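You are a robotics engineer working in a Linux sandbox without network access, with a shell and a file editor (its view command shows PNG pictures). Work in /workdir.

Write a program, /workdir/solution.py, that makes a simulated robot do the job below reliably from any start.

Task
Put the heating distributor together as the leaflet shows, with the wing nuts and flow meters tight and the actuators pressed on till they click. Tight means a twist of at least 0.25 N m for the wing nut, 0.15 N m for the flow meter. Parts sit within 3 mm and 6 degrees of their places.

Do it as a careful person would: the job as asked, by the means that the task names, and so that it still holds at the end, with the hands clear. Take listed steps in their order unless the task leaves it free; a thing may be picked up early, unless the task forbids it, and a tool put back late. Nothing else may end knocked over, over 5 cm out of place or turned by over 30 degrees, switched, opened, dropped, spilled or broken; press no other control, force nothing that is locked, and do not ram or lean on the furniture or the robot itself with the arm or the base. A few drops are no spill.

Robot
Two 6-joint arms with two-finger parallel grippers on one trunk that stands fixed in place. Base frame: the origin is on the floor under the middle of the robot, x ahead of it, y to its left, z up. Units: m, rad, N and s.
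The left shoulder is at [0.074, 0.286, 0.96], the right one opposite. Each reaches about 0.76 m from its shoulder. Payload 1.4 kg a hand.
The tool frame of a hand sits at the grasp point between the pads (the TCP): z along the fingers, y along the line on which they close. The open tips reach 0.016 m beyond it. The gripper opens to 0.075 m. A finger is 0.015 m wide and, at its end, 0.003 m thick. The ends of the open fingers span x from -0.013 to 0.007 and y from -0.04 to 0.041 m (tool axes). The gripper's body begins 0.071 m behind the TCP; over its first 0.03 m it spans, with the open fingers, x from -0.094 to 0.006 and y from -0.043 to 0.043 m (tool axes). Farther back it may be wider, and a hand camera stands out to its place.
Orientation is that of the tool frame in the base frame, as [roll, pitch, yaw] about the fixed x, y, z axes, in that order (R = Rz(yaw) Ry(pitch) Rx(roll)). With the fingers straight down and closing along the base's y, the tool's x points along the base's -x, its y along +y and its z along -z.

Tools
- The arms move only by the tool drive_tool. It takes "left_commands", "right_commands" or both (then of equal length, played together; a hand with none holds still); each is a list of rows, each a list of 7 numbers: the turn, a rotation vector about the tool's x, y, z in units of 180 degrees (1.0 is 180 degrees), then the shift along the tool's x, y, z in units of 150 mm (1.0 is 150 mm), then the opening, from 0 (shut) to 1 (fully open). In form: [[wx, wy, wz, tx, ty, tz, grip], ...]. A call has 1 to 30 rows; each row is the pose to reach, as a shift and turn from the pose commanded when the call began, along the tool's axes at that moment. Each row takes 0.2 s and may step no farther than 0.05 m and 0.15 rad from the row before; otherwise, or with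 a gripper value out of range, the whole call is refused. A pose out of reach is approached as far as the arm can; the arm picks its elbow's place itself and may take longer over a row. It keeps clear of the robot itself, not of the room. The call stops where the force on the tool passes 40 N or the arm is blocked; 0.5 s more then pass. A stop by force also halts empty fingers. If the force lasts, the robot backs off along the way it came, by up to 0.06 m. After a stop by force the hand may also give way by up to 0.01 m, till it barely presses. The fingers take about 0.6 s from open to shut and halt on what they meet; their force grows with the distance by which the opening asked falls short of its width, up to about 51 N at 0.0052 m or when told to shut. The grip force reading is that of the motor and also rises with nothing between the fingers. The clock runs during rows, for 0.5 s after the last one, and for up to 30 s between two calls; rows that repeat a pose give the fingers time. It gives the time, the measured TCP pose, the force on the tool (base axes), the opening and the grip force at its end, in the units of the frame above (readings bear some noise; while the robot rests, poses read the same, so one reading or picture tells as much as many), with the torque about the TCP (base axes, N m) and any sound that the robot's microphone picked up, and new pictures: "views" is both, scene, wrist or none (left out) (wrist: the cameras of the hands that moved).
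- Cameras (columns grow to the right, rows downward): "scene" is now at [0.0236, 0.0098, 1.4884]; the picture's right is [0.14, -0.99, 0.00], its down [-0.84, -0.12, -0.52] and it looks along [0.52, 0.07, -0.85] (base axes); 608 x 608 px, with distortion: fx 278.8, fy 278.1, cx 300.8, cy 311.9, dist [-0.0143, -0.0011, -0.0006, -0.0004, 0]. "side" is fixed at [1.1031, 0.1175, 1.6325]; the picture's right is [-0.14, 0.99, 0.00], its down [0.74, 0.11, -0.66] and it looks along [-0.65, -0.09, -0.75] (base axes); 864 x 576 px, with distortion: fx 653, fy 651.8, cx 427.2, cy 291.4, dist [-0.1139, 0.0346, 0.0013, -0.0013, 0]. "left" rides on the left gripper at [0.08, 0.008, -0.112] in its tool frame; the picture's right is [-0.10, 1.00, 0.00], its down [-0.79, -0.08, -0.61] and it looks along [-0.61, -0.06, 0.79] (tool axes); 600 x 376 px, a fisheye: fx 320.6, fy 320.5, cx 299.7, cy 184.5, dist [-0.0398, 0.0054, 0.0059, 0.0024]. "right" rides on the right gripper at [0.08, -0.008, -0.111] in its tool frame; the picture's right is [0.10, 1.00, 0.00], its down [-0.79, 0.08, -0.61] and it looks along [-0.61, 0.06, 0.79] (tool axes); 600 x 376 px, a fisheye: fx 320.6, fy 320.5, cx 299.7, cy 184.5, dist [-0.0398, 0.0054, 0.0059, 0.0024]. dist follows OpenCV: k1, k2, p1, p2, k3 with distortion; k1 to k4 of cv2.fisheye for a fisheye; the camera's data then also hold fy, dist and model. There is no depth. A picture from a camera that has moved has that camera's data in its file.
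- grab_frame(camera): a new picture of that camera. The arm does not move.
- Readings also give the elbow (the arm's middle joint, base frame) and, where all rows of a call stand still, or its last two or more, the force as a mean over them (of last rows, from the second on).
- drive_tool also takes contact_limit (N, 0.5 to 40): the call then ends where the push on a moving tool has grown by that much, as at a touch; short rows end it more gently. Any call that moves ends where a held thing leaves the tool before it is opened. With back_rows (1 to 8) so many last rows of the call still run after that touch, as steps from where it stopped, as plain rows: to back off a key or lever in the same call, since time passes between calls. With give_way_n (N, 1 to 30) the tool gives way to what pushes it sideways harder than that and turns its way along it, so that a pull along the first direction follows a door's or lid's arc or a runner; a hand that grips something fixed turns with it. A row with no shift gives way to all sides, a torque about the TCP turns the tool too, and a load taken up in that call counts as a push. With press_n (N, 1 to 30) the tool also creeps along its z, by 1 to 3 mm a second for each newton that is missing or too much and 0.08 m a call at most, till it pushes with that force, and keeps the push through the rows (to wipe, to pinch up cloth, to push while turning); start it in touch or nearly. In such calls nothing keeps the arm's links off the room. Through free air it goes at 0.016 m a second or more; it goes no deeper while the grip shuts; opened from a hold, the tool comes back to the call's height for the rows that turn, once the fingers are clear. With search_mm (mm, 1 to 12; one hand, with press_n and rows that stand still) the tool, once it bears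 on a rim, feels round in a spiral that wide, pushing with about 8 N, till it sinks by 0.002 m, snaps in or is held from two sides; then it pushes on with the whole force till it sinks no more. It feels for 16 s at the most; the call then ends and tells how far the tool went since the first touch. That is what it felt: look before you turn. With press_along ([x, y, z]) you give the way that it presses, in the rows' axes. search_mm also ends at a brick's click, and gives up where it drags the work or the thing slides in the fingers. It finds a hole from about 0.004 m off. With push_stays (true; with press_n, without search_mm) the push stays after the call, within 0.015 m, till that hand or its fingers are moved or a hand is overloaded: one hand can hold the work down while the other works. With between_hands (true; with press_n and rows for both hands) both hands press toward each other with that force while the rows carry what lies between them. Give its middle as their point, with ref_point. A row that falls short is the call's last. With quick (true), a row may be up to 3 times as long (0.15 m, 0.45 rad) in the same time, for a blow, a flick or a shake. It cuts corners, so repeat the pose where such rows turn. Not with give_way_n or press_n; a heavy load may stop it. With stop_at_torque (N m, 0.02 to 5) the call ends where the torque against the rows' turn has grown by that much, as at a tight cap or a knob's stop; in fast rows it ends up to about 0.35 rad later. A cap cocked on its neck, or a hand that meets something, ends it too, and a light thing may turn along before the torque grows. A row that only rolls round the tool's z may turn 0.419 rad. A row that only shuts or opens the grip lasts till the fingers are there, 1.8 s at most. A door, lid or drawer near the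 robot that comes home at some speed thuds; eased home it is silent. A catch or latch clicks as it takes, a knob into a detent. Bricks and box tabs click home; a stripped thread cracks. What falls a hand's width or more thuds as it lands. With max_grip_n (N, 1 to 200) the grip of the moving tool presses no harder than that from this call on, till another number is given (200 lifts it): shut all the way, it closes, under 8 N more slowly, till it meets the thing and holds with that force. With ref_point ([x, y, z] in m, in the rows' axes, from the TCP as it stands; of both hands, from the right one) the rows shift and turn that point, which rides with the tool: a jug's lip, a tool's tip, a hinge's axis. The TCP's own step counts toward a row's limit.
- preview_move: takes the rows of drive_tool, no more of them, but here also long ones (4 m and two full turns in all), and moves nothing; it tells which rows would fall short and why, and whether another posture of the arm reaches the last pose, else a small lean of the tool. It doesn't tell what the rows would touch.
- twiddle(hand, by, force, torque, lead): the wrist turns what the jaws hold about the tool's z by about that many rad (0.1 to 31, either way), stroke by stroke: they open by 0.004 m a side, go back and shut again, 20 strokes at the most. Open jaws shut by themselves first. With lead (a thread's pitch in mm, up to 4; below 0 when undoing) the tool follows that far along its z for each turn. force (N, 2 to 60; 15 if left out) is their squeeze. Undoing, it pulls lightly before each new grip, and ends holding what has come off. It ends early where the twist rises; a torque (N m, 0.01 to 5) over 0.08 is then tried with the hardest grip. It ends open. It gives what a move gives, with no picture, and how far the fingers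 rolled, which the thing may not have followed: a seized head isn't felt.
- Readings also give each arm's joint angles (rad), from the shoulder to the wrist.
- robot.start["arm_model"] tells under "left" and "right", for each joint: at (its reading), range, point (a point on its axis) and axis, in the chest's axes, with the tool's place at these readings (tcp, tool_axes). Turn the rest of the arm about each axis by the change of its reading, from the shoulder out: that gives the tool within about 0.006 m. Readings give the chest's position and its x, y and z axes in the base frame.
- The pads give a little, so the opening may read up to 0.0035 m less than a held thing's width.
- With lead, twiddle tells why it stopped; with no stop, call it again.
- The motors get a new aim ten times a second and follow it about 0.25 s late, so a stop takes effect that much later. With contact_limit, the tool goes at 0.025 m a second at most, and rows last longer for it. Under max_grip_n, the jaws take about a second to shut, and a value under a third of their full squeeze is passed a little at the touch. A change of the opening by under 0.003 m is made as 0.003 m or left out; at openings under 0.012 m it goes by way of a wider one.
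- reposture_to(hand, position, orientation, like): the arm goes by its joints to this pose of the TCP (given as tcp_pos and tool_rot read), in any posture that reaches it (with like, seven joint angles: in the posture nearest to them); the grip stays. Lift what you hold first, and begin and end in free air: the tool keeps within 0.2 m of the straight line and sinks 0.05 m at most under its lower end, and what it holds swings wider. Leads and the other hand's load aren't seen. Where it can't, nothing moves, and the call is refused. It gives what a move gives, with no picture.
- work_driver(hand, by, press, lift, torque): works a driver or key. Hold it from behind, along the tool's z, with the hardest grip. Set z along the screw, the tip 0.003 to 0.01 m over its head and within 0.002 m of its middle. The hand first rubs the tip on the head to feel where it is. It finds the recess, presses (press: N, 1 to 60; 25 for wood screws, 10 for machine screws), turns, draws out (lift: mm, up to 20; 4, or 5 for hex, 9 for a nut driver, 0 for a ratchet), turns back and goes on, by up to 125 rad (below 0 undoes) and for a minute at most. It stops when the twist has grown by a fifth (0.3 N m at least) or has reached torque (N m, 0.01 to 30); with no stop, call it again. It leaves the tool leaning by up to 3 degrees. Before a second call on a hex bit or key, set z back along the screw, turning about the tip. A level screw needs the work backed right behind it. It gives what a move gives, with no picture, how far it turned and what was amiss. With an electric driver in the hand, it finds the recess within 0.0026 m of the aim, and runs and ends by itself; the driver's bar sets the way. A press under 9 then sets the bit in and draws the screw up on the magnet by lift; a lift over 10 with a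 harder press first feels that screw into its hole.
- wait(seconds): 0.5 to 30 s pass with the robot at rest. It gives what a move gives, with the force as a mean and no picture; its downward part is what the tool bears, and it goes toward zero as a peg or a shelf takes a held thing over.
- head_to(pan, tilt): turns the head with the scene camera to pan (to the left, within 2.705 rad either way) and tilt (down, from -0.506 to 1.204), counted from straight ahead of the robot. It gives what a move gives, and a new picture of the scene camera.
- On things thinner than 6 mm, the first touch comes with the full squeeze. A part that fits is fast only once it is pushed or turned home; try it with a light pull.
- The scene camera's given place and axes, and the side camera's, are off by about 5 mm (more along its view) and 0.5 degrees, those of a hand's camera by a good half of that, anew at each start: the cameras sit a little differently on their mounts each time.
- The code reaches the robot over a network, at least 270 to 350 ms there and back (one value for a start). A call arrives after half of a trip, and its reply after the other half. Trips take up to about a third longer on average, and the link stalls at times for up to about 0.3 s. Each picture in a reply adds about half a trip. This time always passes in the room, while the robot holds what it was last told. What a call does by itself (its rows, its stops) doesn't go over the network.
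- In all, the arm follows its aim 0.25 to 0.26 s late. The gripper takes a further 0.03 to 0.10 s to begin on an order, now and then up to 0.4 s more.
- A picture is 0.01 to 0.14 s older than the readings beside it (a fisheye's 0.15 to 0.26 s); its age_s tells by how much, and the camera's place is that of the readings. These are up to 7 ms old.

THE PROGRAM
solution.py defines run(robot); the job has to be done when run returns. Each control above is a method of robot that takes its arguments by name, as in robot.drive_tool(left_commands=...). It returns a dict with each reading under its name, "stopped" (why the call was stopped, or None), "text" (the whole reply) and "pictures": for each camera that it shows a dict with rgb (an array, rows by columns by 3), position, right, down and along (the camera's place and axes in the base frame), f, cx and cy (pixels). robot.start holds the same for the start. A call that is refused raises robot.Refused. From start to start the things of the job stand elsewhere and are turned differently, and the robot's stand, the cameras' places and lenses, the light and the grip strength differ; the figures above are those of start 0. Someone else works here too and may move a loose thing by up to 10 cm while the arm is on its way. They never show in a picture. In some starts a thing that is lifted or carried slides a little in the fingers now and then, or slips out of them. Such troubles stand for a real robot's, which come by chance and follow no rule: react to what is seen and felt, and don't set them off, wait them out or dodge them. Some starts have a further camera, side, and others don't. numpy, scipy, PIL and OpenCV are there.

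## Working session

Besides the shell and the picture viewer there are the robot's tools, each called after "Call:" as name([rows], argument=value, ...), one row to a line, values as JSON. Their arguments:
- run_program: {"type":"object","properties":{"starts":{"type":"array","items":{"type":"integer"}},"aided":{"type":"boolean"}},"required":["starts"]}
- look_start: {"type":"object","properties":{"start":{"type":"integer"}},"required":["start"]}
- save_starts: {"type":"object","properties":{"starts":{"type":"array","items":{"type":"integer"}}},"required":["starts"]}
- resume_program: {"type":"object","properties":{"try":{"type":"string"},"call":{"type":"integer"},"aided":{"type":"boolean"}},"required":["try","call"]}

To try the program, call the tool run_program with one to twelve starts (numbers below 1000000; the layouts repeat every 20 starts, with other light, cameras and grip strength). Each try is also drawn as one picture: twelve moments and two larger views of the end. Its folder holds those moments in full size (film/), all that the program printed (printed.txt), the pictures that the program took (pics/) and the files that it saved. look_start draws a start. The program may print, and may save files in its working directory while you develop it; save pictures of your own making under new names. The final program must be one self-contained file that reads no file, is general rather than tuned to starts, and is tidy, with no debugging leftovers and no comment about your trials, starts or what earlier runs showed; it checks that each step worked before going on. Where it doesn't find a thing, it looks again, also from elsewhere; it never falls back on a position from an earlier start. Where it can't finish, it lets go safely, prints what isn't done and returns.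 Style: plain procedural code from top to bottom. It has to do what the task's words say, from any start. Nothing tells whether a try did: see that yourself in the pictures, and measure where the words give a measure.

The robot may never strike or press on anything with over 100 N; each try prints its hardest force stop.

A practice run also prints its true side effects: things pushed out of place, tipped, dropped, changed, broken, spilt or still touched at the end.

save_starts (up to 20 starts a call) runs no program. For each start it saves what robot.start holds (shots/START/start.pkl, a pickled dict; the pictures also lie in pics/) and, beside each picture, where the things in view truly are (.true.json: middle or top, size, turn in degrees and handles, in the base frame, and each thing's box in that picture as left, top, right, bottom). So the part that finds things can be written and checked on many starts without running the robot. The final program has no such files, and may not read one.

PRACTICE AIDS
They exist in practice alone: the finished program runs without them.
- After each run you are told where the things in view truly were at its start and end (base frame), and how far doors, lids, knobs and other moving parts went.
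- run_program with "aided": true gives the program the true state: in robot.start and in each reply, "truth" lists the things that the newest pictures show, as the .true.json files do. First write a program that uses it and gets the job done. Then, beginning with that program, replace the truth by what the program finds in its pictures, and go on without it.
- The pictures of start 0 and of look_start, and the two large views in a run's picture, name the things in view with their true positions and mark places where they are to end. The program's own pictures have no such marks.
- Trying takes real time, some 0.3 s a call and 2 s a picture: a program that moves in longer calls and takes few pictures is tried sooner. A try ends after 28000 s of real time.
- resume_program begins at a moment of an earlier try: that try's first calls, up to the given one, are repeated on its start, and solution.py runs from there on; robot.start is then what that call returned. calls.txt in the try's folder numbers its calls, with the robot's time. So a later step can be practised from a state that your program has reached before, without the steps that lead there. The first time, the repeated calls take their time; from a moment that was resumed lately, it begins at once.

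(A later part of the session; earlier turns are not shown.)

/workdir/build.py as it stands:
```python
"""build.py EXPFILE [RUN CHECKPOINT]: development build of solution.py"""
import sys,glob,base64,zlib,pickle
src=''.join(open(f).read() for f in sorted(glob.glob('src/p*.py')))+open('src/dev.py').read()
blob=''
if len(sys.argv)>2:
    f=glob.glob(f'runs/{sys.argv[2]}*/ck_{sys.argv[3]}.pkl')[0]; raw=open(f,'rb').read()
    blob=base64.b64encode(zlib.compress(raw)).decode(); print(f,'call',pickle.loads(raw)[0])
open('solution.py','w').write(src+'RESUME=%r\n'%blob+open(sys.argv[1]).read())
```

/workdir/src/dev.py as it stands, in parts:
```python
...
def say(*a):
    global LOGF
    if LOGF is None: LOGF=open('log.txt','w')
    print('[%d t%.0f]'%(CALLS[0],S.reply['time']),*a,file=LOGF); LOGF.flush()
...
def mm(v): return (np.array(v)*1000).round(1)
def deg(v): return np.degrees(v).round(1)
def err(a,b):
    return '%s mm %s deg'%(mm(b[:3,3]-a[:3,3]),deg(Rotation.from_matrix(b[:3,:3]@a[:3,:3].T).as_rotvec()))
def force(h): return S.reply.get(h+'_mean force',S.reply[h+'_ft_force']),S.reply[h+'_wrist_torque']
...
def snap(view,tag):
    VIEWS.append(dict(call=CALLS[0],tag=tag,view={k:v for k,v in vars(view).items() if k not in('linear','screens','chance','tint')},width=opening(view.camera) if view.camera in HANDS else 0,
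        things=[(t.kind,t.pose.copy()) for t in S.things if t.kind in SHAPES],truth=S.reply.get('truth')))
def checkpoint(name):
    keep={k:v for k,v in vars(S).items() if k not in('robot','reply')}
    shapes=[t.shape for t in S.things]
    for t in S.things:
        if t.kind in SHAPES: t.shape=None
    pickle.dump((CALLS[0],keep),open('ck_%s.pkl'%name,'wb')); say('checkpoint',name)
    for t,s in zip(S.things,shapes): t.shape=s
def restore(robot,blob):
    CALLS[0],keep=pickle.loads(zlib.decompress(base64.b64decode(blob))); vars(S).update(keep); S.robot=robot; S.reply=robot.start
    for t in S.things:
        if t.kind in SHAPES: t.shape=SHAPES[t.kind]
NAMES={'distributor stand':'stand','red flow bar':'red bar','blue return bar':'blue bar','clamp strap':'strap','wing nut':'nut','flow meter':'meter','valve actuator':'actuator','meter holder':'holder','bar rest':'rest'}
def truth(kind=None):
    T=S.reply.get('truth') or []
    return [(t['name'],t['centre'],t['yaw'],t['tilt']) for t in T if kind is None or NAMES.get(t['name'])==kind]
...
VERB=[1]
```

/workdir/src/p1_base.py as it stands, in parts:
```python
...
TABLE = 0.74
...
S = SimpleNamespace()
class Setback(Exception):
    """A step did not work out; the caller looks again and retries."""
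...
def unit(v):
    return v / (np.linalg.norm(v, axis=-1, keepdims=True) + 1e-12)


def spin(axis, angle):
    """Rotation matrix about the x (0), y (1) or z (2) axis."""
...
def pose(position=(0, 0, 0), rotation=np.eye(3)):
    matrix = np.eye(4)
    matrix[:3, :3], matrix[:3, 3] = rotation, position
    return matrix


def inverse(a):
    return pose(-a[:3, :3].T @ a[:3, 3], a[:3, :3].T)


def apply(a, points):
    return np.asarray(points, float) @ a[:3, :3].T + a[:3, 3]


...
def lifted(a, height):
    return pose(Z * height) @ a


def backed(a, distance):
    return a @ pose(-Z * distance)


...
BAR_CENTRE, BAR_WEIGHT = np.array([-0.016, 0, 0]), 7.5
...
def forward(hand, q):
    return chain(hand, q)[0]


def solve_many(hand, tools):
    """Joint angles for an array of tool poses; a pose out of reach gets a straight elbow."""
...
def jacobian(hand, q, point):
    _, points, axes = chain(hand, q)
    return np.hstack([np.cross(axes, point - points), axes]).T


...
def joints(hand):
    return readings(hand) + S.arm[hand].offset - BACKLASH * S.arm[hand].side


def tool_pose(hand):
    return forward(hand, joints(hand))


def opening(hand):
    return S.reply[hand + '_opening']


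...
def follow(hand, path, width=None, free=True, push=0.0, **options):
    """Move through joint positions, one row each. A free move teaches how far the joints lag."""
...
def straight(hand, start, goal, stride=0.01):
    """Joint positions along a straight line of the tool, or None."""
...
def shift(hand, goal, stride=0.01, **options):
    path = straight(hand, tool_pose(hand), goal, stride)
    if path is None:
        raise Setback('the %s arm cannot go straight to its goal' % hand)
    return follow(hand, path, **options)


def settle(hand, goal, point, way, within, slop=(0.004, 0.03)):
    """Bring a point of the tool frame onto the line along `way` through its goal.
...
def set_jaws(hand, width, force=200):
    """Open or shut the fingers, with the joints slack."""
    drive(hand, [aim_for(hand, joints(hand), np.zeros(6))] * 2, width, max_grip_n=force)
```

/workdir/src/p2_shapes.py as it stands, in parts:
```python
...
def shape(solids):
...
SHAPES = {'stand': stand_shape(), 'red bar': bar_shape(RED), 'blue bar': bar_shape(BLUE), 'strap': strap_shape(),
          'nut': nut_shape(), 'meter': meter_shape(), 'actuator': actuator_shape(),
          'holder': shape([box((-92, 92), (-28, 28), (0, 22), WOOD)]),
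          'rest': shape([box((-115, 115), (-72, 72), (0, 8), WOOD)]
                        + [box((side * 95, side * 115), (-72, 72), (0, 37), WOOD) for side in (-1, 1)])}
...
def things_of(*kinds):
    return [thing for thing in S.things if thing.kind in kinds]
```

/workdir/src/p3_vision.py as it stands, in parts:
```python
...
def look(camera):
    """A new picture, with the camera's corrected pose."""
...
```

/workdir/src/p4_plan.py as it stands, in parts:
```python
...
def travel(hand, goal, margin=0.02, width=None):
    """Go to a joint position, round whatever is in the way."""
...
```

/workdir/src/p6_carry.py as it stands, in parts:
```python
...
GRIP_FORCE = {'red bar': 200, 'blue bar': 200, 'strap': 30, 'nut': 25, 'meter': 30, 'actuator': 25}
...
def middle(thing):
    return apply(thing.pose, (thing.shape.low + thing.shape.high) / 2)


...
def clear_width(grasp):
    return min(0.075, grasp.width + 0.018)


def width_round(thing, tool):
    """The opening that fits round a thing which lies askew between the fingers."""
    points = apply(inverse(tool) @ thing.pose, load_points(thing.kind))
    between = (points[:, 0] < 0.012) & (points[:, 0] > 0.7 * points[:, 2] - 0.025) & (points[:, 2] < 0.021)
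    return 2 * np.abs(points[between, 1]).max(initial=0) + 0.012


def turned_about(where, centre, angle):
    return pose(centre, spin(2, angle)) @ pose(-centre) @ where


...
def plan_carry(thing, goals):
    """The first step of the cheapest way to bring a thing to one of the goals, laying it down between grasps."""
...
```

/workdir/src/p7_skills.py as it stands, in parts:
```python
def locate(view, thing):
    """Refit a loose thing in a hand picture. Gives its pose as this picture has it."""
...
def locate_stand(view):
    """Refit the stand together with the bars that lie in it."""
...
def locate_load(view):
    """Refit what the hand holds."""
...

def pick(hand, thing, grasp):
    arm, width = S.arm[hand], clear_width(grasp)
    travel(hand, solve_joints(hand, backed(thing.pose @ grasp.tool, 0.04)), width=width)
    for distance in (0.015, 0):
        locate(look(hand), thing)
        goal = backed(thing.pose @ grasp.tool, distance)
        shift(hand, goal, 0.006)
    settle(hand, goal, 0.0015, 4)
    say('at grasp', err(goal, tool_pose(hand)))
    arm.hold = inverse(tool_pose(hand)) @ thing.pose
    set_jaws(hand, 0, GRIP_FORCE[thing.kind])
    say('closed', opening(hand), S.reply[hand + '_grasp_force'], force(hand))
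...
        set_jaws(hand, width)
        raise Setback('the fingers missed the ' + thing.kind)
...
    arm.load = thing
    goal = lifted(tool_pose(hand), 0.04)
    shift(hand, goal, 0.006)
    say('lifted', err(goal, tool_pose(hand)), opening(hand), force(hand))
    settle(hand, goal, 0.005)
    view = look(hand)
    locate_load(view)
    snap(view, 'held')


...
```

```bash
cd /workdir; python3 - <<'E'
s=open('src/p7_skills.py').read()
a=s.index("def pick(")
s=s[:a]+'''def pick(plan, thing):
    hand, grasp, arm = plan.hand, plan.grasp, S.arm[plan.hand]

    def goal():
        return turned_about(thing.pose, middle(thing), plan.skew) @ grasp.tool

    width = min(0.075, width_round(thing, goal())) if plan.skew else clear_width(grasp)
    travel(hand, solve_many(hand, backed(goal(), 0.04)), width=width)
    for distance, within in ((0.018, 0.002), (0, 0.001)):
        locate(look(hand), thing)
        shift(hand, backed(goal(), distance), 0.006)
        settle(hand, backed(goal(), distance), 0.01 * Z, goal()[:3, 2], within, (0.0025 if distance == 0 else 0.006, 0.04))
    say('at grasp', err(goal(), tool_pose(hand)))
    arm.hold = inverse(tool_pose(hand)) @ goal() @ inverse(grasp.tool)
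    set_jaws(hand, 0, GRIP_FORCE[thing.kind])
    say('closed', opening(hand), S.reply[hand + '_grasp_force'], force(hand))
    if abs(opening(hand) - grasp.width) > 0.005:
        set_jaws(hand, width)
        raise Setback('the fingers missed the ' + thing.kind)
    arm.hold = pose((0, -(arm.hold @ grasp.tool)[1, 3], 0)) @ arm.hold
    arm.load, arm.weight = thing, BAR_WEIGHT * ('bar' in thing.kind)
    shift(hand, lifted(tool_pose(hand), 0.035), 0.006)
    view = look(hand)
    locate_load(view)
    snap(view, 'held')


def release(hand, clearance=0.012):
    arm = S.arm[hand]
    thing, arm.weight = arm.load, 0
    thing.pose = tool_pose(hand) @ arm.hold
    set_jaws(hand, 0, GRIP_FORCE[thing.kind])
    set_jaws(hand, opening(hand) + clearance)
    arm.load = None
    shift(hand, backed(tool_pose(hand), 0.035), 0.008)


def lay(hand, where):
    arm = S.arm[hand]
    thing, tool = arm.load, where @ inverse(arm.hold)
    travel(hand, solve_many(hand, lifted(tool, 0.03)))
    shift(hand, lifted(tool, -0.003), 0.004, free=False)
    release(hand)
    thing.pose = where
    locate(look(hand), thing)


def fetch(thing, places):
    stand = things_of('stand')[0]
    for _ in range(4):
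        plan = plan_carry(thing, [stand.pose @ place for place in places])
        say('plan', thing.kind, plan.hand, plan.steps, plan.skew, plan.grasp.width, deg(np.arccos(-(plan.goal @ plan.grasp.tool)[2, 2])), plan.goal[:3, 3])
        pick(plan, thing)
        if plan.steps == 1:
            return plan.hand, inverse(stand.pose) @ plan.goal
        lay(plan.hand, plan.goal)


def hover(hand, entry, tip, within, slop=0.03, clearance=0.008):
    """Hold the load's leading point just over its entry pose on the stand, on the arc that the shoulder takes."""
    arm, stand = S.arm[hand], things_of('stand')[0]
    travel(hand, solve_many(hand, lifted(stand.pose @ entry, 0.022) @ inverse(arm.hold)))
    for attempt in range(5):
        view = look(hand)
        locate_load(view)
        locate_stand(view)
        snap(view, 'hover')
        point = apply(arm.hold, tip)
        way = unit(jacobian(hand, joints(hand), apply(stand.pose @ entry, tip))[:3, 1])
        goal = pose(-way * clearance) @ stand.pose @ entry @ inverse(arm.hold)
        before = apply(tool_pose(hand), point)
        say('hover', err(tool_pose(hand) @ arm.hold, goal @ arm.hold), truth(arm.load.kind))
        settle(hand, goal, point, way, within, (0.003, slop))
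        if np.linalg.norm(apply(tool_pose(hand), point) - before) < 0.002:
            break


def lower(hand, entry, tip, depth, push):
    """Let the load down by the shoulder till it has entered, then straight on. Gives how far it is above its seat."""
    arm, target = S.arm[hand], things_of('stand')[0].pose @ entry
    q, point = joints(hand), apply(arm.hold, tip)
    now = apply(forward(hand, q), point)
    turn = (apply(target, tip)[2] - 0.003 - now[2]) / jacobian(hand, q, now)[2, 1]
    path = [q + np.eye(6)[1] * turn * k / 5 for k in range(1, 6)]
    entered = forward(hand, path[-1])
    follow(hand, path + straight(hand, entered, lifted(entered, 0.002 - depth), 0.003), free=False)
    return apply(tool_pose(hand), point)[2] - apply(target, tip)[2] + depth
'''
open('src/p7_skills.py','w').write(s)
E
cat > e2.py <<'E'
def turns(p,n): return [pose(p,spin(2,2*np.pi*k/n)) for k in range(n)]
def check(h,thing,tag):
    view=look(h); locate_load(view); locate_stand(view); snap(view,tag); say(tag,mm((inverse(things_of('stand')[0].pose)@thing.pose)[:3,3]),truth(thing.kind),truth('stand'))
def put(thing,places,depth,tip,within,slop=.03):
    h,place=fetch(thing,places); entry=lifted(place,depth)
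    hover(h,entry,tip,within,slop); say('LEFT',mm(lower(h,entry,tip,depth,0)),force(h)); check(h,thing,'down')
    release(h); thing.place=place
    view=look(h); locate_stand(view); snap(view,'placed'); say('placed',truth(thing.kind))
E
cat > e3.py <<'E'
def main():
    VERB[0]=0; S.edge=[.22,.7,-.1]
    things_of('rest')[0].pose=pose([.443,.71,TABLE],spin(2,.017))
    for kind,y in(('red bar',.055),('blue bar',-.055)):
        put(things_of(kind)[0],turns((0,y,0.0615),1),0.02,np.zeros(3),0.001,.02 if 'red' in kind else .06)
    checkpoint('bars')
    for th,x in zip(things_of('strap'),(-.1055,.1055)):
        put(th,turns((x,0,.068),2),.027,np.array([0,0,.011]),.0005)
    checkpoint('straps')
E
cat e1.py e2.py e3.py > exp.py; python3 build.py exp.py 013 cal
```

```text
runs/013_start5/ck_cal.pkl call 45
```

Call:
resume_program(try="013_start5", call=45, aided=true)

```text
start 5: the program ran to its end; ended at 139 s after 0 calls; force stops 0; side effects: none; picture: runs/014_start5/film.png
truly, at the start (base frame, m): distributor stand middle [0.44, 0.36, 0.793], turned -90.0 degrees; red flow bar middle [0.427, 0.666, 0.788], turned 1.0 degrees; blue return bar middle [0.425, 0.754, 0.788], turned 1.0 degrees; clamp strap middle [0.46, 0.556, 0.747], turned 105.0 degrees; clamp strap middle [0.249, 0.259, 0.747], turned 7.0 degrees; wing nut middle [0.474, 0.187, 0.748], turned 38.0 degrees; wing nut middle [0.461, -0.073, 0.748], turned 108.0 degrees; flow meter middle [0.234, 0.421, 0.753], turned -122.0 degrees; valve actuator middle [0.483, 0.108, 0.76], turned 54.0 degrees; flow meter middle [0.323, 0.08, 0.753], turned 175.0 degrees; valve actuator middle [0.231, 0.123, 0.76], turned -45.0 degrees; flow meter middle [0.233, -0.012, 0.753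], turned -145.0 degrees; valve actuator middle [0.585, 0.066, 0.76], turned 93.0 degrees; meter holder middle [0.368, 0.066, 0.751], turned -102.0 degrees; thumb screw middle [0.3, -0.195, 0.762], turned -90.0 degrees; thumb screw middle [0.3, -0.237, 0.762], turned -90.0 degrees
truly, at the end (base frame, m): distributor stand middle [0.44, 0.36, 0.793], turned -90.0 degrees; red flow bar middle [0.427, 0.666, 0.788], turned 1.0 degrees; blue return bar middle [0.425, 0.754, 0.788], turned 1.0 degrees; clamp strap middle [0.46, 0.556, 0.747], turned 105.0 degrees; clamp strap middle [0.249, 0.259, 0.747], turned 7.0 degrees; wing nut middle [0.474, 0.187, 0.748], turned 38.0 degrees; wing nut middle [0.461, -0.073, 0.748], turned 108.0 degrees; flow meter middle [0.234, 0.421, 0.753], turned -122.0 degrees; valve actuator middle [0.483, 0.108, 0.76], turned 54.0 degrees; flow meter middle [0.323, 0.08, 0.753], turned 175.0 degrees; valve actuator middle [0.231, 0.123, 0.76], turned -45.0 degrees; flow meter middle [0.233, -0.012, 0.753], turned -145.0 degrees; valve actuator middle [0.585, 0.066, 0.76], turned 93.0 degrees; cable entry plate middle [0.275, -0.505, 0.753], turned -90.0 degrees; cable entry plate middle [0.325, -0.505, 0.753], turned -90.0 degrees; comb busbar middle [0.32, -0.645, 0.748], turned -90.0 degrees
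 for place in places])
  File "solution.py", line 922, in plan_carry
    stops = [resting(thing.kind, spot, azimuth) for spot in free_spots(thing)
                                                            ~~~~~~~~~~^^^^^^^
  File "solution.py", line 685, in free_spots
    and gap(spot[None] - 0.0001 * Z, 0.029, [thing]) > 0]
        ~~~^^^^^^^^^^^^^^^^^^^^^^^^^^^^^^^^^^^^^^^^^
  File "solution.py", line 664, in gap
    corners = apply(thing.pose, thing.shape.corners)
                                ^^^^^^^^^^^^^^^^^^^
AttributeError: 'types.SimpleNamespace' object has no attribute 'corners'
```

```bash
cd /workdir; python3 - <<'E'
s=open('src/dev.py').read()
s=s.replace("""        if t.kind in SHAPES: t.shape=SHAPES[t.kind]
NAMES""","""        if t.kind in SHAPES: t.shape=SHAPES[t.kind]
        else: t.shape.corners=np.array(list(itertools.product(*zip(t.shape.low,t.shape.high))))
NAMES""")
open('src/dev.py','w').write(s)
E
cat e1.py e2.py e3.py > exp.py; python3 build.py exp.py 013 cal
```

```text
runs/013_start5/ck_cal.pkl call 45
```

Call:
resume_program(try="013_start5", call=45, aided=true)

```text
start 5: the program ran to its end; ended at 268 s after 73 calls; force stops 0; side effects: hm flow is still touched; picture: runs/015_start5/film.png
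truly, at the start (base frame, m): distributor stand middle [0.44, 0.36, 0.793], turned -90.0 degrees; red flow bar middle [0.427, 0.666, 0.788], turned 1.0 degrees; blue return bar middle [0.425, 0.754, 0.788], turned 1.0 degrees; clamp strap middle [0.46, 0.556, 0.747], turned 105.0 degrees; clamp strap middle [0.249, 0.259, 0.747], turned 7.0 degrees; wing nut middle [0.474, 0.187, 0.748], turned 38.0 degrees; wing nut middle [0.461, -0.073, 0.748], turned 108.0 degrees; flow meter middle [0.234, 0.421, 0.753], turned -122.0 degrees; valve actuator middle [0.483, 0.108, 0.76], turned 54.0 degrees; flow meter middle [0.323, 0.08, 0.753], turned 175.0 degrees; valve actuator middle [0.231, 0.123, 0.76], turned -45.0 degrees; flow meter middle [0.233, -0.012, 0.753], turned -145.0 degrees; valve actuator middle [0.585, 0.066, 0.76], turned 93.0 degrees; meter holder middle [0.368, 0.066, 0.751], turned -102.0 degrees; thumb screw middle [0.3, -0.195, 0.762], turned -90.0 degrees; thumb screw middle [0.3, -0.237, 0.762], turned -90.0 degrees
truly, at the end (base frame, m): distributor stand middle [0.44, 0.36, 0.793], turned -90.0 degrees; red flow bar middle [0.495, 0.376, 0.804], turned -90.0 degrees; blue return bar middle [0.385, 0.378, 0.804], turned -90.0 degrees; clamp strap middle [0.462, 0.549, 0.747], turned 105.0 degrees; clamp strap middle [0.249, 0.259, 0.747], turned 7.0 degrees; wing nut middle [0.474, 0.187, 0.748], turned 38.0 degrees; wing nut middle [0.461, -0.073, 0.748], turned 108.0 degrees; flow meter middle [0.234, 0.421, 0.753], turned -122.0 degrees; valve actuator middle [0.483, 0.108, 0.76], turned 54.0 degrees; flow meter middle [0.323, 0.08, 0.753], turned 175.0 degrees; valve actuator middle [0.231, 0.123, 0.76], turned -45.0 degrees; flow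 meter middle [0.233, -0.012, 0.753], turned -145.0 degrees; valve actuator middle [0.585, 0.066, 0.76], turned 93.0 degrees; bar rest middle [0.443, 0.71, 0.76], turned 1.0 degrees; distributor leaflet middle [0.68, 0.373, 0.873], turned -88.0 degrees; cable entry plate middle [0.275, -0.505, 0.753], turned -90.0 degrees
t):
  File "solution.py", line 1156, in run
    main()
    ~~~~^^
  File "solution.py", line 1207, in main
    put(th,turns((x,0,.068),2),.027,np.array([0,0,.011]),.0005)
    ~~~^^^^^^^^^^^^^^^^^^^^^^^^^^^^^^^^^^^^^^^^^^^^^^^^^^^^^^^^
  File "solution.py", line 1196, in put
    h,place=fetch(thing,places); entry=lifted(place,depth)
            ~~~~~^^^^^^^^^^^^^^
  File "solution.py", line 1064, in fetch
    pick(plan, thing)
    ~~~~^^^^^^^^^^^^^
  File "solution.py", line 1030, in pick
    raise Setback('the fingers missed the ' + thing.kind)
<run_path>.Setback: the fingers missed the strap
```

```bash
cd /workdir; cut -c1-230 runs/015*/log.txt | sed 's/deg \[[-0-9. ]*\]$//; s/distributor //; s/clamp //'
```

```text
[45 t139] plan red bar left 1 0 0.034 20.0 [0.4982 0.3539 0.8015]
[47 t144] locate red bar 0.59 173 [ 2.3 -3.6 -2.8] mm [ 1.5  0.2 -0.3] deg
[49 t147] locate red bar 0.6 158 [ 0.7 -0.2 -0.3] mm [-0.3 -0.1 -0.4] deg
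[52 t152] at grasp [-1.  -0.6  2.2] mm [-0.   0.5  0.2] deg
[53 t154] closed 0.0338 56.4 ([0.8, 1.1, 0.6], [-0.06, 0.08, 0.04])
[55 t157] load 0.46 93 [-0.1 -0.1 -0.4] mm [-0.1 -0.1  0.2] 
[57 t163] load 0.63 125 [-1.7  0.5  1.4] mm [-0.1 -0.2  0. ] 
[57 t163] stand 0.83 141 [-0.5  1.6  1.6] mm [0.1 0.2 0.6] 
[57 t163] hover [ -1.2   7.  -13.3] mm [0.3 0.9 0.9] deg [('red flow bar', [0.499, 0.372, 0.845], -91.0, 0)]
[60 t168] load 0.59 117 [ 0.3 -0.4 -0.4] mm [-0.1 -0.1  0.1] 
[60 t168] stand 0.96 182 [-0.2 -5.2 -0.1] mm [-0.1  0.1 -0.6] 
[60 t168] hover [-0.1 -5.9 -2.5] mm [-0.   0.3 -0.5] deg [('red flow bar', [0.497, 0.383, 0.834], -89.0, 1)]
[63 t172] load 0.61 121 [-0.  -0.2  0. ] mm [-0.2  0.1 -0. ] 
[63 t172] stand 0.98 173 [0.4 3.1 0. ] mm [ 0.3 -0.1 -0.4] 
[63 t172] hover [ 0.6  1.5 -0.2] mm [ 0.3  0.3 -0.7] deg [('red flow bar', [0.496, 0.376, 0.831], -89.0, 1)]
[65 t174] load 0.58 114 [-0.2  0.1 -0.2] mm [-0.   0.1  0.1] 
[65 t174] stand 0.97 174 [ 0.4 -1.8  0.3] mm [-0.3 -0.1  0.1] 
[65 t174] hover [-0.7 -1.4  0.3] mm [-0.5  0.6 -0.5] deg [('red flow bar', [0.498, 0.379, 0.831], -89.0, 1)]
[67 t179] LEFT 1.3 ([0.5, 0.4, -3.6], [0.03, 0.08, -0.05])
[68 t179] load 0.57 113 [0.1 0.1 0.2] mm [-0.   0.   0.1] 
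[68 t179] stand 0.96 183 [-1.2  0.8 -0.2] mm [0.3 0.2 0.4] 
[68 t179] down [ 0.  55.6 62.9] [('red flow bar', [0.495, 0.377, 0.805], -90.0, 2)] [('stand', [0.44, 0.36, 0.793], -90.0, 0)]
[72 t184] stand 0.76 377 [-0.1 -1.9 -0.7] mm [-0.3 -0.  -0.1] 
[72 t184] placed [('red flow bar', [0.495, 0.377, 0.804], -90.0, 0)]
[72 t184] plan blue bar left 1 0 0.027 39.6 [0.3872 0.3517 0.8027]
[75 t196] locate blue bar 0.37 146 [ 3.2 -2.9 -0.5] mm [ 1.5  0.1 -0.9] deg
[78 t200] locate blue bar 0.3 120 [-0.7  0.5  0.4] mm [ 1.5 -0.1  0.6] deg
[80 t204] at grasp [-0.5 -0.1 -0.3] mm [0.1 0.5 0.1] deg
[81 t205] closed 0.027 57.1 ([-0.3, 0.3, -0.3], [-0.01, -0.14, -0.08])
[83 t208] load 0.27 107 [1.8 1.  0.8] mm [-0.6  4.8  0.1] 
[86 t217] load 0.51 205 [-0.1 -0.8 -1.2] mm [ 0.5 -3.5  0.1] 
[86 t217] stand 0.83 48 [3.4 4.8 2.7] mm [ 0.  -0.4 -0.1] 
[86 t217] hover [ -1.8   5.  -16.2] mm [0.  4.  0.9] deg [('blue return bar', [0.39, 0.373, 0.847], -91.0, 3)]
[91 t224] load 0.49 197 [ 0.7 -0.2 -0.2] mm [-0.1  0.3 -0.1] 
[91 t224] stand 0.63 157 [ 0.5 -2.4 -0.5] mm [-0.2 -0.1 -0.2] 
[91 t224] hover [ 0.6 -2.2 -1.5] mm [-0.3 -0.1 -0.4] deg [('blue return bar', [0.387, 0.38, 0.832], -90.0, 1)]
[96 t230] load 0.47 187 [ 0.1 -0.3 -0.2] mm [0.1 0.1 0.1] 
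[96 t230] stand 0.6 171 [-0.   1.2  0.1] mm [ 0.3 -0.1  0.3] 
[96 t230] hover [0.4 0.7 1.2] mm [ 0.6 -0.3  0.4] deg [('blue return bar', [0.388, 0.377, 0.829], -91.0, 1)]
[97 t235] LEFT 2.8 ([-2.5, -0.4, 3.7], [0.26, 0.16, 0.13])
[98 t235] load 0.49 195 [0.  0.1 0.1] mm [-0.6 -0.  -0. ] 
[98 t235] stand 0.49 149 [ 0.1 -0.9 -0.2] mm [ 0.  -0.2 -0.1] 
[98 t235] down [ -0.6 -54.6  64.5] [('blue return bar', [0.386, 0.377, 0.805], -90.0, 3)] [('stand', [0.44, 0.36, 0.793], -90.0, 0)]
[102 t240] stand 0.5 365 [-1.7 -0.3 -2.1] mm [-0.4  0.8 -0. ] 
[102 t240] placed [('blue return bar', [0.385, 0.378, 0.804], -90.0, 0)]
[102 t240] checkpoint bars
[102 t240] plan strap left 1 0.0 0.022 34.6 [0.4459 0.4592 0.8087]
[104 t245] locate strap 0.69 48 [-1.1 -5.2 -0.6] mm [-0.   0.2 -0. ] deg
[106 t248] locate strap 0.69 83 [ 5.3  0.8 -2.3] mm [ 0.1 -0.4 -0.8] deg
[116 t265] at grasp [-5.3 -4.1  9.5] mm [-2.1  0.2 -0.8] deg
[117 t267] closed 0.0143 0.0 ([-0.8, 0.7, 0.7], [-0.04, 0.04, -0.02])
[118 t268] Traceback (most recent call last):
  File "solution.py", line 1156, in run
    main()
    ~~~~^^
  File "solution.py", line 1207, in main
    put(th,turns((x,0,.068),2),.027,np.array([0,0,.011]),.0005)
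    ~~~^^^^^^^^^^^^^^^^^^^^^^^^^^^^^^^^^^^^^^^^^^^^^^^^^^^^^^^^
  File "solution.py", line 1196, in put
    h,place=fetch(thing,places); entry=lifted(place,depth)
            ~~~~~^^^^^^^^^^^^^^
  File "solution.py", line 1064, in fetch
    pick(plan, thing)
    ~~~~^^^^^^^^^^^^^
  File "solution.py", line 1030, in pick
    raise Setback('the fingers missed the ' + thing.kind)
<run_path>.Setback: the fingers missed the strap
```

```bash
cd /workdir; ls; wc -l src/*.py e1.py e2.py e3.py; cat build.py
```

```text
build.py
c1.py
c2.py
c3.py
c4.py
cal.pkl
cam0.py
dump.py
e1.py
e2.py
e3.py
exp.py
g1.py
g2.py
g3.py
g4.py
g5.py
g6.py
g7.py
g8.py
g9.py
id1.py
id2.py
k.py
k1.py
lib0.py
off.py
pan.py
pics
pl.py
runs
sheet.py
shots
solution.py
src
start0
sv.py
t.py
t1.py
v
vis0.py
   68 src/dev.py
  297 src/p1_base.py
  146 src/p2_shapes.py
  176 src/p3_vision.py
  138 src/p4_plan.py
   73 src/p5_calib.py
  140 src/p6_carry.py
  128 src/p7_skills.py
   24 e1.py
    8 e2.py
    9 e3.py
 1207 total
"""build.py EXPFILE [RUN CHECKPOINT]: development build of solution.py"""
import sys,glob,base64,zlib,pickle
src=''.join(open(f).read() for f in sorted(glob.glob('src/p*.py')))+open('src/dev.py').read()
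blob=''
if len(sys.argv)>2:
    f=glob.glob(f'runs/{sys.argv[2]}*/ck_{sys.argv[3]}.pkl')[0]; raw=open(f,'rb').read()
    blob=base64.b64encode(zlib.compress(raw)).decode(); print(f,'call',pickle.loads(raw)[0])
open('solution.py','w').write(src+'RESUME=%r\n'%blob+open(sys.argv[1]).read())
```

```bash
cd /workdir; cat src/p1_base.py
```

```text
"""Assemble the heating distributor: bars, straps, wing nuts, flow meters, actuators.

Lengths are in metres unless a name or docstring says mm. A pose is a 4x4 matrix in the base frame.
"""
import functools
import itertools
from types import SimpleNamespace

import cv2
import numpy as np
from scipy.optimize import least_squares
from scipy.spatial import ConvexHull
from scipy.spatial.transform import Rotation

TABLE = 0.74
HANDS = ('left', 'right')
X, Y, Z = np.eye(3)
S = SimpleNamespace()


class Setback(Exception):
    """A step did not work out; the caller looks again and retries."""


# ---------------------------------------------------------------- geometry

def unit(v):
    return v / (np.linalg.norm(v, axis=-1, keepdims=True) + 1e-12)


def spin(axis, angle):
    """Rotation matrix about the x (0), y (1) or z (2) axis."""
    i, j = (axis + 1) % 3, (axis + 2) % 3
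    matrix = np.eye(3)
    matrix[i, i] = matrix[j, j] = np.cos(angle)
    matrix[j, i] = np.sin(angle)
    matrix[i, j] = -matrix[j, i]
    return matrix


def pose(position=(0, 0, 0), rotation=np.eye(3)):
    matrix = np.eye(4)
    matrix[:3, :3], matrix[:3, 3] = rotation, position
    return matrix


def inverse(a):
    return pose(-a[:3, :3].T @ a[:3, 3], a[:3, :3].T)


def apply(a, points):
    return np.asarray(points, float) @ a[:3, :3].T + a[:3, 3]


def to_vector(a):
    return np.r_[a[:3, 3], Rotation.from_matrix(a[:3, :3]).as_rotvec()]


def from_vector(v):
    return pose(v[:3], Rotation.from_rotvec(np.array(v[3:], float)).as_matrix())


def lifted(a, height):
    return pose(Z * height) @ a


def backed(a, distance):
    return a @ pose(-Z * distance)


def apart(a, b):
    """Distance and angle between two poses."""
    step = to_vector(inverse(a) @ b)
    return np.linalg.norm(step[:3]), np.linalg.norm(step[3:])


def heading(v):
    return np.arctan2(v[1], v[0])


# ---------------------------------------------------------------- arm kinematics
# Joints: base yaw, shoulder, elbow, wrist pitch, wrist yaw, roll.

BASE = {'left': np.array([0.06, 0.3, 0.96]), 'right': np.array([0.06, -0.3, 0.96])}
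SIGN = {'left': np.array([-1, 1, 1, 1, -1, -1]), 'right': np.ones(6)}
LOW = np.array([-2.5, -1.535, 0.33, -1.535, -1.535, -2.059])
HIGH = np.array([2.5, 2.059, 3.054, 1.535, 1.535, 2.059])
AXES = (2, 1, 1, 1, 0, 2)
LINKS = np.array([[0.02, 0, 0], [0, 0, 0.264], [-0.06, 0, 0.245], [0, 0, 0.074], [0, 0, 0], [0.044, 0, 0.1663]])
FRICTION = np.array([[-4.8, -24, -20, -15, -13.7, -12], [3.4, 17, 14, 14, 12.7, 10]]) / 1000
STIFFNESS = np.array([80, 80, 80, 10, 10, 10])
BAR_CENTRE, BAR_WEIGHT = np.array([-0.016, 0, 0]), 7.5
BACKLASH = np.array([0.004, 0.0015, 0.0004, 0.0017, 0.0037, 0.0055])


def chain(hand, q):
    """The tool pose, and a point on and the direction of each joint axis."""
    rotation, point, points, axes = np.eye(3), BASE[hand], [], []
    for axis, angle, link in zip(AXES, q, LINKS):
        points.append(point)
        axes.append(rotation[:, axis])
        rotation = rotation @ spin(axis, angle)
        point = point + rotation @ link
    return pose(point, rotation), np.array(points), np.array(axes)


def forward(hand, q):
    return chain(hand, q)[0]


def solve_many(hand, tools):
    """Joint angles for an array of tool poses; a pose out of reach gets a straight elbow."""
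    rotation = tools[..., :3, :3]
    wrist = tools[..., :3, 3] - rotation @ LINKS[5] - BASE[hand]
    yaw = np.arctan2(wrist[..., 1], wrist[..., 0])
    ahead = np.cos(yaw) * rotation[..., 0, 2] + np.sin(yaw) * rotation[..., 1, 2]
    aside = np.cos(yaw)[..., None] * rotation[..., 1, :] - np.sin(yaw)[..., None] * rotation[..., 0, :]
    pitch = np.arctan2(ahead, rotation[..., 2, 2]) % (2 * np.pi)
    out = np.hypot(wrist[..., 0], wrist[..., 1]) - LINKS[0, 0] - LINKS[3, 2] * np.sin(pitch)
    up = wrist[..., 2] - LINKS[3, 2] * np.cos(pitch)
    upper, fore = LINKS[1, 2], np.hypot(LINKS[2, 0], LINKS[2, 2])
    bend = np.arccos(np.clip((out ** 2 + up ** 2 - upper ** 2 - fore ** 2) / (2 * upper * fore), -1, 1))
    shoulder = np.arctan2(out, up) - np.arctan2(fore * np.sin(bend), upper + fore * np.cos(bend))
    elbow = bend + np.arctan2(-LINKS[2, 0], LINKS[2, 2])
    return np.stack([yaw, shoulder, elbow, pitch - shoulder - elbow, -np.arcsin(np.clip(aside[..., 2], -1, 1)),
                     np.arctan2(aside[..., 0], aside[..., 1])], -1)


def solve_joints(hand, tool, margin=0.0):
    """Joint angles that reach a tool pose and stay `margin` inside their limits, or None."""
    q = solve_many(hand, tool)
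    return q if slack(hand, q) >= margin else None


def slack(hand, q):
    """How far the joints are from their limits, as the motors read them."""
    read = q - S.arm[hand].offset
    return np.minimum(read - LOW, HIGH - read).min(-1)


def pointing(azimuth, tilt=0.0, roll=0.0):
    """Tool rotation with the fingers down, tipped towards an azimuth; at no roll the camera trails."""
    return spin(2, azimuth) @ spin(1, -tilt) @ spin(2, roll) @ np.diag([-1.0, 1, -1])


def bearing(hand, point):
    return heading(point - BASE[hand])


def radius(hand, point):
    return np.linalg.norm((point - BASE[hand])[:2])


# ---------------------------------------------------------------- moving the arms
# A joint stops short of its aim by its friction and yields to loads, so the aims run ahead of the path.

def begin(robot):
    S.robot, S.reply, S.things, S.arm = robot, robot.start, [], {}
    S.random = np.random.default_rng(0)
    for hand in HANDS:
        S.arm[hand] = SimpleNamespace(offset=np.zeros(6), mount=np.eye(4), side=np.zeros(6), lag=FRICTION.copy(),
                                      aim=None, width=0.075, load=None, hold=None, weight=0.0)
        take_over(hand)


def jacobian(hand, q, point):
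    _, points, axes = chain(hand, q)
    return np.hstack([np.cross(axes, point - points), axes]).T


def readings(hand):
    """The motors' angles, refined by the steadier reading of the tool's pose."""
    q = SIGN[hand] * (np.array(S.reply[hand + '_joint angles'])[[0, 1, 3, 4, 5, 6]] - [0, 0, 0, 0, np.pi / 2, 0])
    tool, weight = forward(hand, q), np.repeat([8.0, 1.5], 3)
    turn = Rotation.from_euler('xyz', S.reply[hand + '_tool_rot']) * Rotation.from_matrix(tool[:3, :3].T)
    miss = weight * np.r_[S.reply[hand + '_tcp_pos'] - tool[:3, 3], turn.as_rotvec()]
    effect = weight[:, None] * jacobian(hand, q, tool[:3, 3])
    return q + np.linalg.solve(effect.T @ effect + 0.2 * np.eye(6), effect.T @ miss)


def joints(hand):
    return readings(hand) + S.arm[hand].offset - BACKLASH * S.arm[hand].side


def tool_pose(hand):
    return forward(hand, joints(hand))


def opening(hand):
    return S.reply[hand + '_opening']


def take_over(hand):
    """Command the pose that the arm has, so that its aim is known again."""
    S.arm[hand].aim = readings(hand)
    tool = forward(hand, S.arm[hand].aim)
    try:
        S.reply = S.robot.reposture_to(hand=hand, position=tool[:3, 3].tolist(), like=list(S.reply[hand + '_joint angles']),
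                                       orientation=Rotation.from_matrix(tool[:3, :3]).as_euler('xyz').tolist())
    except S.robot.Refused:
        pass


def drive(hand, aims, width=None, **options):
    """Send motor aims as rows. Returns whether all of them were played."""
    arm = S.arm[hand]
    arm.width = arm.width if width is None else float(np.clip(width, 0, 0.075))
    steps = []
    for before, after in zip([arm.aim] + list(aims), aims):
        distance, angle = apart(forward(hand, before), forward(hand, after))
        count = int(max(distance / 0.04, angle / 0.125, np.abs(after - before).max() / 0.2)) + 1
        steps += list(np.linspace(before, after, count + 1)[1:])
    for first in range(0, len(steps), 30):
        part, start = steps[first:first + 30], inverse(forward(hand, arm.aim))
        rows = [np.r_[to_vector(start @ forward(hand, q))[[3, 4, 5, 0, 1, 2]], arm.width] for q in part]
        rows = np.array(rows) / [np.pi, np.pi, np.pi, 0.15, 0.15, 0.15, 0.075]
        S.reply = S.robot.drive_tool(**{hand + '_commands': rows.tolist()}, **options)
        arm.aim = part[-1]
        if S.reply['stopped'] or 'out of reach' in S.reply['text']:
            take_over(hand)
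            return False
    return True


def aim_for(hand, q, lead, push=0.0):
    """The aim that brings the joints to `q` from the side `lead`, bearing the load and pushing down."""
    arm, tool = S.arm[hand], forward(hand, q)
    aim = q - arm.offset + arm.lag.mean(0) + lead * (arm.lag[1] - arm.lag[0]) / 2
    aim += BACKLASH * np.where(lead == 0, arm.side, lead) - push * jacobian(hand, q, tool[:3, 3])[2] / STIFFNESS
    if arm.weight:
        aim += arm.weight * jacobian(hand, q, apply(tool @ arm.hold, BAR_CENTRE))[2] / STIFFNESS
    return np.clip(aim, LOW + 0.01, HIGH - 0.01)


def follow(hand, path, width=None, free=True, push=0.0, **options):
    """Move through joint positions, one row each. A free move teaches how far the joints lag."""
    arm = S.arm[hand]
    before = readings(hand)
    start = last = joints(hand)
    lead, side, aims = np.zeros(6), arm.side, []
    for q in path:
        moving = np.abs(q - last) > 0.0012
        lead, last = np.where(moving, np.sign(q - last), lead), np.where(moving, q, last)
        aims += [] if aims else [aim_for(hand, start, 0.7 * lead)]
        aims.append(aim_for(hand, q, lead, push * min(1, len(aims) / min(len(path), 4))))
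    done = drive(hand, aims + aims[-1:], width, **options)
    moved = readings(hand) - before
    arm.side = np.where(np.abs(np.array(path) - start).max(0) > 0.03, lead, np.clip(side + moved / BACKLASH, -1, 1))
    if free and done:
        miss = np.clip(path[-1] - joints(hand), -0.02, 0.02)
        arm.lag = np.clip(arm.lag + 0.4 * miss * [lead < 0, lead > 0], FRICTION - 0.02, FRICTION + 0.02)
    return done


def straight(hand, start, goal, stride=0.01):
    """Joint positions along a straight line of the tool, or None."""
    distance, angle = apart(start, goal)
    count = int(max(distance / stride, angle / (6 * stride))) + 1
    step = to_vector(inverse(start) @ goal)
    path = [solve_joints(hand, start @ from_vector(step * k / count)) for k in range(1, count + 1)]
    return None if any(q is None for q in path) else path


def shift(hand, goal, stride=0.01, **options):
    path = straight(hand, tool_pose(hand), goal, stride)
    if path is None:
        raise Setback('the %s arm cannot go straight to its goal' % hand)
    return follow(hand, path, **options)


def settle(hand, goal, point, way, within, slop=(0.004, 0.03)):
    """Bring a point of the tool frame onto the line along `way` through its goal.

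    The last millimetres are left to the wrist, which sticks least. `slop` is the error along the line and the
    angle that may remain.
    """
    across = np.eye(3) - np.outer(way, way)
    for attempt in range(9):
        q = joints(hand)
        tool = forward(hand, q)
        miss = apply(goal, point) - apply(tool, point)
        rough = abs(miss @ way) > slop[0] or apart(tool, goal)[1] > slop[1] or np.linalg.norm(across @ miss) > 0.005
        if rough and attempt < 4:
            shift(hand, goal, 0.005)
        elif np.linalg.norm(across @ miss) > within:
            effect = across @ jacobian(hand, q, apply(tool, point))[:3, 3:5]
            q[3:5] += np.linalg.solve(effect.T @ effect + 1e-4 * np.eye(2), effect.T @ miss)
            follow(hand, [q])
        else:
            break


def set_jaws(hand, width, force=200):
    """Open or shut the fingers, with the joints slack."""
    drive(hand, [aim_for(hand, joints(hand), np.zeros(6))] * 2, width, max_grip_n=force)
```

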